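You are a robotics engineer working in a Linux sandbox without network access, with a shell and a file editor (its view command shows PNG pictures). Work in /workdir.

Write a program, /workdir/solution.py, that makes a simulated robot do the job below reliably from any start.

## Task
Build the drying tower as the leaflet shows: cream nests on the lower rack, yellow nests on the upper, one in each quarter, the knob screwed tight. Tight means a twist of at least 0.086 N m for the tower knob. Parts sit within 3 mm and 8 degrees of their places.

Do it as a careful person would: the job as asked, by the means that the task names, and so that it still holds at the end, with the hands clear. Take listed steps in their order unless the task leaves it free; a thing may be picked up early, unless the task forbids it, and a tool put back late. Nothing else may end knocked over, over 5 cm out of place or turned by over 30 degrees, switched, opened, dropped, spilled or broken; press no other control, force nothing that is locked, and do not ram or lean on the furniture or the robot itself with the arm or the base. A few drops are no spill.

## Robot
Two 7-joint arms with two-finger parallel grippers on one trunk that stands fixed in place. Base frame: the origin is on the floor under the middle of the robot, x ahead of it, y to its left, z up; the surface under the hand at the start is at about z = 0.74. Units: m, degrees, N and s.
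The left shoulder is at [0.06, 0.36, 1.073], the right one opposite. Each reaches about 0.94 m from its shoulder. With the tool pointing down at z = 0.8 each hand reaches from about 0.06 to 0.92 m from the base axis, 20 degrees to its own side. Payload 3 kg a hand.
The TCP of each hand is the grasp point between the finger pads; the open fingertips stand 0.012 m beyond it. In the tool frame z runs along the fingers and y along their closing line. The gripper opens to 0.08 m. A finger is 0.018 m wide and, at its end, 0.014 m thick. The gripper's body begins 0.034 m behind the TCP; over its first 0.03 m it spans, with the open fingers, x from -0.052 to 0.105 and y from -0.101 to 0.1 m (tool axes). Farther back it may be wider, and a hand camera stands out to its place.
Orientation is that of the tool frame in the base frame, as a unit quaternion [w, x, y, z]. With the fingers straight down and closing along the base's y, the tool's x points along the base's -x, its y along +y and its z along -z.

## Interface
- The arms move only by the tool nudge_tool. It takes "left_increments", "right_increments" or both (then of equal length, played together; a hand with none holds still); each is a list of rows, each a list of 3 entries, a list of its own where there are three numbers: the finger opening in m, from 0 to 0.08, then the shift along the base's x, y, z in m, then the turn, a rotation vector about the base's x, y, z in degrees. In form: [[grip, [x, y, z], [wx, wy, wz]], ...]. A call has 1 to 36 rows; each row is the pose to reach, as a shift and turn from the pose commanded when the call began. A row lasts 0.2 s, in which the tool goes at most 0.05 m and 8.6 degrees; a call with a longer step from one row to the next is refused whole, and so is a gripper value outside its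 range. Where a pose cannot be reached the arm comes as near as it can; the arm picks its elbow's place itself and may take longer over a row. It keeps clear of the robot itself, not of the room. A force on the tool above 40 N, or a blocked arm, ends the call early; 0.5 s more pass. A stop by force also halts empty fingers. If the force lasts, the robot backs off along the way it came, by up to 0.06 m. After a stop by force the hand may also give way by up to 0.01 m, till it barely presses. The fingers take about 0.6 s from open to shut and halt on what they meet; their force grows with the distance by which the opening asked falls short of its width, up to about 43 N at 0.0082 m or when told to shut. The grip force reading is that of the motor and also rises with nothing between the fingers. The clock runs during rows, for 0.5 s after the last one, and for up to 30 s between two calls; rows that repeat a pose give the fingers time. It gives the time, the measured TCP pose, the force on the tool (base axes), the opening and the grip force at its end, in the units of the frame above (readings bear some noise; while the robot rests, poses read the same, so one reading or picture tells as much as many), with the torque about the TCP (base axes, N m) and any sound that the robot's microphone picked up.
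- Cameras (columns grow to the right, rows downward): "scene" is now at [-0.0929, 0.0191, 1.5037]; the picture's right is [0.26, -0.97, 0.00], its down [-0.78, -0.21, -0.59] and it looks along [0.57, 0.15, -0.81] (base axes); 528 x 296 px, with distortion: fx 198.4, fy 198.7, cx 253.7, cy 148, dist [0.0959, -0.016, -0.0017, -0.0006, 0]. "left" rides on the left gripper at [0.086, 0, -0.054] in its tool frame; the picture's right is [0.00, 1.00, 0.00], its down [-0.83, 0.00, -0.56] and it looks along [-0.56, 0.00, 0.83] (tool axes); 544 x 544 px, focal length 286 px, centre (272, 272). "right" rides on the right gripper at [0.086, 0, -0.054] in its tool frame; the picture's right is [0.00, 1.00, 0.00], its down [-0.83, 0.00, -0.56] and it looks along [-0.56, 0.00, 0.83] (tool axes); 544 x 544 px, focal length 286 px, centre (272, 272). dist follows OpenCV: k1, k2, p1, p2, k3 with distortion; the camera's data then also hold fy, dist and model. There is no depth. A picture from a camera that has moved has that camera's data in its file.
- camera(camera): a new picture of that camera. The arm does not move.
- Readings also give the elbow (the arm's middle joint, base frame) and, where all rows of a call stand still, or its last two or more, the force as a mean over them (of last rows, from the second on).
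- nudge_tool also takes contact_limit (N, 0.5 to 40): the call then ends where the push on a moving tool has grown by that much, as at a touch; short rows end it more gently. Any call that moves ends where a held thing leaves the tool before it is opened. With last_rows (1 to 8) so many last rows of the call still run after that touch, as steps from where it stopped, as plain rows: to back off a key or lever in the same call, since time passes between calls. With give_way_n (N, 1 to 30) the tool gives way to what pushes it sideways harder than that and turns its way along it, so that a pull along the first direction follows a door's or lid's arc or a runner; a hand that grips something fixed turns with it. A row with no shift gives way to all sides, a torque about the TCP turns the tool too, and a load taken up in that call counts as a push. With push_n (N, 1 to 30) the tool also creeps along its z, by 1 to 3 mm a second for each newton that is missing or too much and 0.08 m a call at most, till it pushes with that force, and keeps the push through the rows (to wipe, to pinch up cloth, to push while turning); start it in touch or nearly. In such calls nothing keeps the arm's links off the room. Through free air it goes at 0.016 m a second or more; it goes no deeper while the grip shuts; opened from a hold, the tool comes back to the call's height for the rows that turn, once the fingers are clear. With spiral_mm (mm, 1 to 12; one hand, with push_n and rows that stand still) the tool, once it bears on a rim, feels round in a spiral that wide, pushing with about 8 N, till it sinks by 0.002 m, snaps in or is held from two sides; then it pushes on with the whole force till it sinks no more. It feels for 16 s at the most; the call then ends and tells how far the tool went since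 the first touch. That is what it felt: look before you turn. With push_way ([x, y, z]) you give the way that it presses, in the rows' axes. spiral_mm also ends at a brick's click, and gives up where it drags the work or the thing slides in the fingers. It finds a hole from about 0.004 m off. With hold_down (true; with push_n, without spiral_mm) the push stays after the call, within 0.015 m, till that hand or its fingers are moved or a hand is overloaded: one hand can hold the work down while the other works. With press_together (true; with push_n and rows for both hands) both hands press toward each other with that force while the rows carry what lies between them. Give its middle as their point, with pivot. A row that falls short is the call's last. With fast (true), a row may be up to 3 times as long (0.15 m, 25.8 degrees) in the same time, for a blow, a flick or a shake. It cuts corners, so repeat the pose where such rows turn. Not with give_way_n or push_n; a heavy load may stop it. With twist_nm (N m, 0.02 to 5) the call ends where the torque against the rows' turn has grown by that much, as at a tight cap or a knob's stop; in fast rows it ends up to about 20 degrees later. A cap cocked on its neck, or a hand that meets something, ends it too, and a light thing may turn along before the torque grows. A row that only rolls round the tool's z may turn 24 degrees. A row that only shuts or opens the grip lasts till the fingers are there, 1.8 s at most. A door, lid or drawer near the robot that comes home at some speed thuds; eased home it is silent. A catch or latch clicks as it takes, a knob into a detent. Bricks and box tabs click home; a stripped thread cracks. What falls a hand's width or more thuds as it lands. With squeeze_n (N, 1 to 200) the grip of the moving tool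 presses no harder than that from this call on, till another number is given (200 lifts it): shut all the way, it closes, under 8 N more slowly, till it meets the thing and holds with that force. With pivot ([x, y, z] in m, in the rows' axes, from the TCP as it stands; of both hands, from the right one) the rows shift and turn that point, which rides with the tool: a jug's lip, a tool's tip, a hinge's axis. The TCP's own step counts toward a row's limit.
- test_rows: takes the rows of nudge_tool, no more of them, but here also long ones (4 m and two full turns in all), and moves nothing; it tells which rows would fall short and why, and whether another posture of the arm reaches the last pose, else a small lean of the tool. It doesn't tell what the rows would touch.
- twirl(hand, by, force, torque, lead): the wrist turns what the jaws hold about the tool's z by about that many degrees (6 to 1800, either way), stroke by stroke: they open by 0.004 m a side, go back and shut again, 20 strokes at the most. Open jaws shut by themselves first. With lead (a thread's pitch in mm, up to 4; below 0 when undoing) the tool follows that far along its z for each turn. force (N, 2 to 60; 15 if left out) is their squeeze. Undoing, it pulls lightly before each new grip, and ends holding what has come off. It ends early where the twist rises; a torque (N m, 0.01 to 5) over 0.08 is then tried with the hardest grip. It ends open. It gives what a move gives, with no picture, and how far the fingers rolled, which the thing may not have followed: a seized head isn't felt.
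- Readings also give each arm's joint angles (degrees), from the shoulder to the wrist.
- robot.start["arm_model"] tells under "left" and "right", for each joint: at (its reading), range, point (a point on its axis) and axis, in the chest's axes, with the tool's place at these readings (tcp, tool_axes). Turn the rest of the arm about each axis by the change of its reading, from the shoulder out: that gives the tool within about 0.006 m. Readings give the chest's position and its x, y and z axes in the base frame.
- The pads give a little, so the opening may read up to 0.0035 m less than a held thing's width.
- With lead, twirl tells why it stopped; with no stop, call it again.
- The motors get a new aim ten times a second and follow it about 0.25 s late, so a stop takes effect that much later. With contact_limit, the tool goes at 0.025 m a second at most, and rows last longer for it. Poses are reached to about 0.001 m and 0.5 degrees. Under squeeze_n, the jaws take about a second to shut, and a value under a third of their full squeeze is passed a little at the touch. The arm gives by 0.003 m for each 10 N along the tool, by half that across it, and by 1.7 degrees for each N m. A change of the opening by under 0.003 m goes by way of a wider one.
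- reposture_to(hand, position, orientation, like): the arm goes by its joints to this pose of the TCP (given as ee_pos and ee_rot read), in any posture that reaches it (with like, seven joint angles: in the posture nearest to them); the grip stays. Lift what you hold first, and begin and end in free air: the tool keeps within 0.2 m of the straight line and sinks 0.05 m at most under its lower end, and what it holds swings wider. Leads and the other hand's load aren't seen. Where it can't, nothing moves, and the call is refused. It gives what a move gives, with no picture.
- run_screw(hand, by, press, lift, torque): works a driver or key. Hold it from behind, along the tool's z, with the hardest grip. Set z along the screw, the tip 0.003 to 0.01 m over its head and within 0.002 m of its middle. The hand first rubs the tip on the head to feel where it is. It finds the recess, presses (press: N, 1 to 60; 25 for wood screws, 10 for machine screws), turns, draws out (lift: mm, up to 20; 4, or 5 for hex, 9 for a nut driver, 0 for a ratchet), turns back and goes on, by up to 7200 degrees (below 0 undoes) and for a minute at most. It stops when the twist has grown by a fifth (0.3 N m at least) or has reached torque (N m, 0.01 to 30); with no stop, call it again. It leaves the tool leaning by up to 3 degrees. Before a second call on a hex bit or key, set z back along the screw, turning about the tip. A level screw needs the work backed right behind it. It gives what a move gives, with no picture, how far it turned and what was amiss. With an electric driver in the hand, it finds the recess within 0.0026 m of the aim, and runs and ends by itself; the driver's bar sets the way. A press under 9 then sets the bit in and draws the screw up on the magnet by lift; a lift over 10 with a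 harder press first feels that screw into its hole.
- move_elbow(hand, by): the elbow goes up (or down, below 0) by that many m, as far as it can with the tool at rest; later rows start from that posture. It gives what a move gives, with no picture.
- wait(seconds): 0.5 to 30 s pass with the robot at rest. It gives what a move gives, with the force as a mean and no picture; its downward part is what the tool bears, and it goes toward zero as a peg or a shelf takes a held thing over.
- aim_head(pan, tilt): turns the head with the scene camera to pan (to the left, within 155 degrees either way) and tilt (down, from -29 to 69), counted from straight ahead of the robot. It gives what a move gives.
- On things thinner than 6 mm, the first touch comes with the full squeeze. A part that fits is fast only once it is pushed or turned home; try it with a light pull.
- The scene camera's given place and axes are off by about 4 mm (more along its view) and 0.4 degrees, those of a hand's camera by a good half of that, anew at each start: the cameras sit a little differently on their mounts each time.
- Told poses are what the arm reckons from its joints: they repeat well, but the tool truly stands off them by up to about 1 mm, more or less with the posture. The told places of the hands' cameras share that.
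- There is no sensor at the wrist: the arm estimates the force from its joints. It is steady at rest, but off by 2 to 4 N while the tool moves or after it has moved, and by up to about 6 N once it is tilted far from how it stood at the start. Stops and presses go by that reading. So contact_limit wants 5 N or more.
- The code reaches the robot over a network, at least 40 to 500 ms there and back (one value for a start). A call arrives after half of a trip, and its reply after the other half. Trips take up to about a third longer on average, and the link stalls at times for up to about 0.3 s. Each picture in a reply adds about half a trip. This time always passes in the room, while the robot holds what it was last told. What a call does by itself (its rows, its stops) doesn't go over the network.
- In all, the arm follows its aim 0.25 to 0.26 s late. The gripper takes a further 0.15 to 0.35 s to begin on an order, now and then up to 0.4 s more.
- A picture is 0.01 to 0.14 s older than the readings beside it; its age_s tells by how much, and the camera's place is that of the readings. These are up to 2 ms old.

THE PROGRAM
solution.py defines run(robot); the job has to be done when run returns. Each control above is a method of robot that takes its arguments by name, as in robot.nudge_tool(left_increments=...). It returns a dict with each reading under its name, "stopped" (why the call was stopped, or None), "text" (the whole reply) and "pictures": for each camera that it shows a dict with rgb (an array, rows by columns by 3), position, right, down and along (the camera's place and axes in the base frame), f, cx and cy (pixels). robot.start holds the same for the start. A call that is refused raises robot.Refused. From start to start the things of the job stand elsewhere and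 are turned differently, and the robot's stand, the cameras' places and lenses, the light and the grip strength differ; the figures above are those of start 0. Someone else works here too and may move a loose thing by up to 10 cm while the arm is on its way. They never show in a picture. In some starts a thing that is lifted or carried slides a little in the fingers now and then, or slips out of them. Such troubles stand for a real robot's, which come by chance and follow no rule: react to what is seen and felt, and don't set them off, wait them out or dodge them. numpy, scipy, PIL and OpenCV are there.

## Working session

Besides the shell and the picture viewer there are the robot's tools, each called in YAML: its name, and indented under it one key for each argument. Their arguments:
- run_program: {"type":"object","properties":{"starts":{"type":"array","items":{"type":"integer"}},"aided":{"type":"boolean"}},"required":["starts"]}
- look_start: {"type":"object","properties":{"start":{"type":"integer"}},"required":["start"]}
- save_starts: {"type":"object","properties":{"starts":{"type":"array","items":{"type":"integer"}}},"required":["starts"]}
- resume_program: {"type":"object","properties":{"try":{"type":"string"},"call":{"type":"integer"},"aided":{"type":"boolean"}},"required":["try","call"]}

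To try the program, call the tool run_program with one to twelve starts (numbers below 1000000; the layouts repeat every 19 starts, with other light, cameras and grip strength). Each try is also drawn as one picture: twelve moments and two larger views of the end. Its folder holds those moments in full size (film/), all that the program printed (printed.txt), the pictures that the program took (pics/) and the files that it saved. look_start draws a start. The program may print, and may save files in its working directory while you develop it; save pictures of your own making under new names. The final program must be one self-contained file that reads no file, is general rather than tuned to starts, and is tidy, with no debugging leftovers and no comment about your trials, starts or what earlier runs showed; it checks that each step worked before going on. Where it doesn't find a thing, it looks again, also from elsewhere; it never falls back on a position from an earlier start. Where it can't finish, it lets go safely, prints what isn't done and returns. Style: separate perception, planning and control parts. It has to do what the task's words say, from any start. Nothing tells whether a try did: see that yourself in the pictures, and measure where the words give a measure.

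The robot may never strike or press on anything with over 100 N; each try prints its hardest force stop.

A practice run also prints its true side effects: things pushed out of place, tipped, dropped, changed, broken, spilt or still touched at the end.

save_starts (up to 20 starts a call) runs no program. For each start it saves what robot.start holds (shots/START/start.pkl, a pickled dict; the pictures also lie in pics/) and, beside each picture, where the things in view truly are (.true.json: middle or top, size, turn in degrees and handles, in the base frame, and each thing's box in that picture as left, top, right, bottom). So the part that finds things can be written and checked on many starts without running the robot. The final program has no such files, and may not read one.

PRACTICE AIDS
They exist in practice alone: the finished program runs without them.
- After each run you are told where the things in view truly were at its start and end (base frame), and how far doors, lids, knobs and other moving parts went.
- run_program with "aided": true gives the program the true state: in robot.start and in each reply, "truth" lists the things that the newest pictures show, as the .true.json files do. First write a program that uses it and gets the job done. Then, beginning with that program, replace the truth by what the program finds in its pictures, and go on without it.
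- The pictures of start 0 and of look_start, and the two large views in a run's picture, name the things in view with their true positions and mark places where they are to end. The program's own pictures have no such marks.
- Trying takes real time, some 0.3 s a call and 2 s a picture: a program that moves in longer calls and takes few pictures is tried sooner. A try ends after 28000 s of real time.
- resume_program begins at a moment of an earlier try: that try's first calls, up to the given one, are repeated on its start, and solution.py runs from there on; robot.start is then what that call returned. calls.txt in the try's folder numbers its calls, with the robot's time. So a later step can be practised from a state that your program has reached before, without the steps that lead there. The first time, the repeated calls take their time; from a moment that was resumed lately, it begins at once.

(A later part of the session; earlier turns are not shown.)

```bash
cd /workdir; for d in runs/034_*; do echo "== $d $(md5sum < $d/solution.py | cut -c1-8)"; cat $d/printed.txt | cut -c1-170; done
```

```text
== runs/034_start307 5da1d87b
A cream nest lies 0.6 mm from its place.
A cream nest lies 1.2 mm from its place.
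A cream nest lies 0.5 mm from its place.
A cream nest lies 0.8 mm from its place.
A yellow nest lies 1.0 mm from its place.
A yellow nest lies 1.0 mm from its place.
A yellow nest lies 0.2 mm from its place.
A yellow nest lies 0.9 mm from its place.
A yellow nest lies 1.0 mm from its place.
A yellow nest lies 1.0 mm from its place.
A yellow nest lies 0.6 mm from its place.
A yellow nest lies 0.8 mm from its place.
The tower is built and its knob is tight.
== runs/034_start308 5da1d87b
Moving a cream nest aside.
Moving the foot to where both hands can work on it.
A cream nest lies 0.9 mm from its place.
A cream nest lies 0.9 mm from its place.
A cream nest lies 1.2 mm from its place.
A cream nest lies 0.7 mm from its place.
A yellow nest lies 2.6 mm from its place.
A yellow nest lies 0.9 mm from its place.
A yellow nest lies 1.0 mm from its place.
A yellow nest lies 0.5 mm from its place.
A yellow nest lies 2.5 mm from its place.
A yellow nest lies 1.3 mm from its place.
A yellow nest lies 0.9 mm from its place.
A yellow nest lies 0.8 mm from its place.
A yellow nest lies 0.8 mm from its place.
A yellow nest lies 1.6 mm from its place.
The tower is built and its knob is tight.
== runs/034_start309 5da1d87b
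Moving a yellow nest aside.
Moving a spacer aside.
Moving the foot to where both hands can work on it.
The foot met something on its way.
Moving the foot to where both hands can work on it.
A cream nest lies 1.7 mm from its place.
A cream nest lies 1.2 mm from its place.
A cream nest lies 1.1 mm from its place.
A cream nest lies 1.9 mm from its place.
A cream nest lies 0.7 mm from its place.
A cream nest lies 0.3 mm from its place.
Trouble: the spacer slipped out of the fingers.
A cream nest lies 0.3 mm from its place.
A cream nest lies 0.7 mm from its place.
A cream nest lies 1.0 mm from its place.
A cream nest lies 0.7 mm from its place.
Moving a spacer aside.
A cream nest lies 0.4 mm from its place.
A cream nest lies 0.6 mm from its place.
A cream nest lies 1.0 mm from its place.
A cream nest lies 1.0 mm from its place.
Moving a knob aside.
A yellow nest lies 1.1 mm from its place.
A yellow nest lies 1.4 mm from its place.
A yellow nest lies 1.8 mm from its place.
A yellow nest lies 1.1 mm from its place.
Bringing a yellow nest nearer.
A yellow nest lies 0.2 mm from its place.
A yellow nest lies 1.4 mm from its place.
A yellow nest lies 1.5 mm from its place.
A yellow nest lies 0.7 mm from its place.
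A yellow nest lies 0.3 mm from its place.
The tower is built and its knob is tight.
== runs/034_start310 5da1d87b
Moving a yellow nest aside.
Moving a yellow nest aside.
A cream nest lies 1.2 mm from its place.
A cream nest lies 1.2 mm from its place.
A cream nest lies 1.8 mm from its place.
A cream nest lies 0.5 mm from its place.
A cream nest lies 1.7 mm from its place.
A yellow nest lies 1.3 mm from its place.
A yellow nest lies 2.5 mm from its place.
A yellow nest lies 1.4 mm from its place.
A yellow nest lies 0.4 mm from its place.
A yellow nest lies 1.6 mm from its place.
A yellow nest lies 1.6 mm from its place.
A yellow nest lies 1.3 mm from its place.
A yellow nest lies 0.6 mm from its place.
A yellow nest lies 1.8 mm from its place.
The tower is built and its knob is tight.
== runs/034_start311 5da1d87b
A cream nest lies 1.5 mm from its place.
A cream nest lies 0.5 mm from its place.
A cream nest lies 0.9 mm from its place.
A cream nest lies 0.4 mm from its place.
A yellow nest lies 1.1 mm from its place.
A yellow nest lies 1.4 mm from its place.
A yellow nest lies 0.9 mm from its place.
Bringing a yellow nest nearer.
Trouble: the yellow nest is not where it was.
A yellow nest lies 1.5 mm from its place.
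A yellow nest lies 1.3 mm from its place.
A yellow nest lies 1.5 mm from its place.
A yellow nest lies 0.5 mm from its place.
A yellow nest lies 1.6 mm from its place.
A yellow nest lies 1.1 mm from its place.
A yellow nest lies 1.4 mm from its place.
A yellow nest lies 0.6 mm from its place.
The tower is built and its knob is tight.
== runs/034_start312 5da1d87b
Moving a cream nest aside.
Trouble: the cream nest is not where it was.
A cream nest lies 0.8 mm from its place.
A cream nest lies 0.5 mm from its place.
A cream nest lies 1.2 mm from its place.
Trouble: the cream nest slipped out of the fingers.
A cream nest lies 0.9 mm from its place.
A cream nest lies 0.5 mm from its place.
A cream nest lies 0.8 mm from its place.
Bringing a cream nest nearer.
A cream nest lies 0.5 mm from its place.
A yellow nest lies 1.9 mm from its place.
A yellow nest lies 0.8 mm from its place.
A yellow nest lies 0.1 mm from its place.
A yellow nest lies 0.9 mm from its place.
Bringing a yellow nest nearer.
Trouble: the yellow nest slipped out of the fingers.
A yellow nest lies 0.7 mm from its place.
A yellow nest lies 1.2 mm from its place.
A yellow nest lies 0.3 mm from its place.
A yellow nest lies 1.1 mm from its place.
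A yellow nest lies 0.7 mm from its place.
A yellow nest lies 2.0 mm from its place.
A yellow nest lies 0.3 mm from its place.
A yellow nest lies 1.6 mm from its place.
The tower is built and its knob is tight.
== runs/034_start313 5da1d87b
A cream nest lies 0.9 mm from its place.
A cream nest lies 1.0 mm from its place.
A cream nest lies 0.4 mm from its place.
A cream nest lies 1.2 mm from its place.
Moving a yellow nest aside.
A yellow nest lies 0.6 mm from its place.
A yellow nest lies 0.6 mm from its place.
A yellow nest lies 0.8 mm from its place.
A yellow nest lies 0.9 mm from its place.
A yellow nest lies 0.3 mm from its place.
A yellow nest lies 1.1 mm from its place.
A yellow nest lies 0.6 mm from its place.
A yellow nest lies 1.4 mm from its place.
The tower is built and its knob is tight.
== runs/034_start314 5da1d87b
Moving a yellow nest aside.
Moving the foot to where both hands can work on it.
The foot met something on its way.
Moving the foot to where both hands can work on it.
A cream nest lies 0.8 mm from its place.
A cream nest lies 1.5 mm from its place.
A cream nest lies 0.7 mm from its place.
Trouble: the cream nest slipped out of the fingers.
A cream nest lies 0.9 mm from its place.
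A cream nest lies 1.8 mm from its place.
A cream nest lies 0.8 mm from its place.
A cream nest lies 0.5 mm from its place.
A cream nest lies 0.2 mm from its place.
Moving a yellow nest aside.
Moving a knob aside.
A yellow nest lies 1.4 mm from its place.
Trouble: the yellow nest slipped out of the fingers.
A yellow nest lies 1.5 mm from its place.
A yellow nest lies 0.2 mm from its place.
A yellow nest lies 1.8 mm from its place.
A yellow nest lies 0.9 mm from its place.
A yellow nest lies 0.0 mm from its place.
A yellow nest lies 1.9 mm from its place.
A yellow nest lies 0.5 mm from its place.
A yellow nest lies 1.0 mm from its place.
A yellow nest lies 1.2 mm from its place.
The tower is built and its knob is tight.
== runs/034_start316 5da1d87b
A cream nest lies 1.8 mm from its place.
A cream nest lies 1.2 mm from its place.
A cream nest lies 0.7 mm from its place.
A cream nest lies 0.7 mm from its place.
A cream nest lies 0.8 mm from its place.
Trouble: the rack slipped out of the fingers.
A cream nest lies 1.0 mm from its place.
A cream nest lies 1.2 mm from its place.
A cream nest lies 0.6 mm from its place.
A cream nest lies 0.5 mm from its place.
A yellow nest lies 0.3 mm from its place.
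A yellow nest lies 1.5 mm from its place.
Bringing a yellow nest nearer.
A yellow nest lies 0.2 mm from its place.
Bringing a yellow nest nearer.
A yellow nest lies 1.2 mm from its place.
A yellow nest lies 0.5 mm from its place.
A yellow nest lies 1.6 mm from its place.
A yellow nest lies 0.6 mm from its place.
A yellow nest lies 1.1 mm from its place.
The tower is built and its knob is tight.
== runs/034_start318 5da1d87b
Moving a yellow nest aside.
Moving the foot to where both hands can work on it.
A cream nest lies 0.4 mm from its place.
A cream nest lies 0.4 mm from its place.
A cream nest lies 1.6 mm from its place.
A cream nest lies 0.5 mm from its place.
Moving a yellow nest aside.
A yellow nest lies 1.6 mm from its place.
A yellow nest lies 0.4 mm from its place.
A yellow nest lies 0.8 mm from its place.
A yellow nest lies 1.3 mm from its place.
A yellow nest lies 1.7 mm from its place.
A yellow nest lies 0.5 mm from its place.
A yellow nest lies 1.2 mm from its place.
A yellow nest lies 1.0 mm from its place.
The tower is built and its knob is tight.
== runs/034_start320 5da1d87b
Trouble: the tower is not where it was.
Moving a knob aside.
A cream nest lies 0.8 mm from its place.
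A cream nest lies 1.1 mm from its place.
A cream nest lies 3.2 mm from its place.
A cream nest lies 0.5 mm from its place.
A cream nest lies 2.4 mm from its place.
A cream nest lies 0.7 mm from its place.
Moving a yellow nest aside.
A yellow nest lies 0.9 mm from its place.
A yellow nest lies 1.0 mm from its place.
A yellow nest lies 1.3 mm from its place.
A yellow nest lies 0.8 mm from its place.
A yellow nest lies 0.9 mm from its place.
A yellow nest lies 1.2 mm from its place.
A yellow nest lies 1.7 mm from its place.
A yellow nest lies 0.9 mm from its place.
The tower is built and its knob is tight.
== runs/034_start322 5da1d87b
Moving a yellow nest aside.
A cream nest lies 1.2 mm from its place.
A cream nest lies 0.6 mm from its place.
A cream nest lies 1.2 mm from its place.
A cream nest lies 1.1 mm from its place.
A yellow nest lies 1.8 mm from its place.
A yellow nest lies 0.1 mm from its place.
A yellow nest lies 0.4 mm from its place.
A yellow nest lies 2.0 mm from its place.
A yellow nest lies 1.8 mm from its place.
A yellow nest lies 1.7 mm from its place.
A yellow nest lies 2.0 mm from its place.
A yellow nest lies 2.2 mm from its place.
A yellow nest lies 1.1 mm from its place.
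A yellow nest lies 1.6 mm from its place.
Trouble: the knob is not where it was.
A yellow nest lies 1.8 mm from its place.
A yellow nest lies 0.2 mm from its place.
A yellow nest lies 1.1 mm from its place.
A yellow nest lies 0.2 mm from its place.
A yellow nest lies 1.3 mm from its place.
A yellow nest lies 0.4 mm from its place.
A yellow nest lies 0.6 mm from its place.
A yellow nest lies 0.1 mm from its place.
A yellow nest lies 1.4 mm from its place.
The tower is built and its knob is tight.
```

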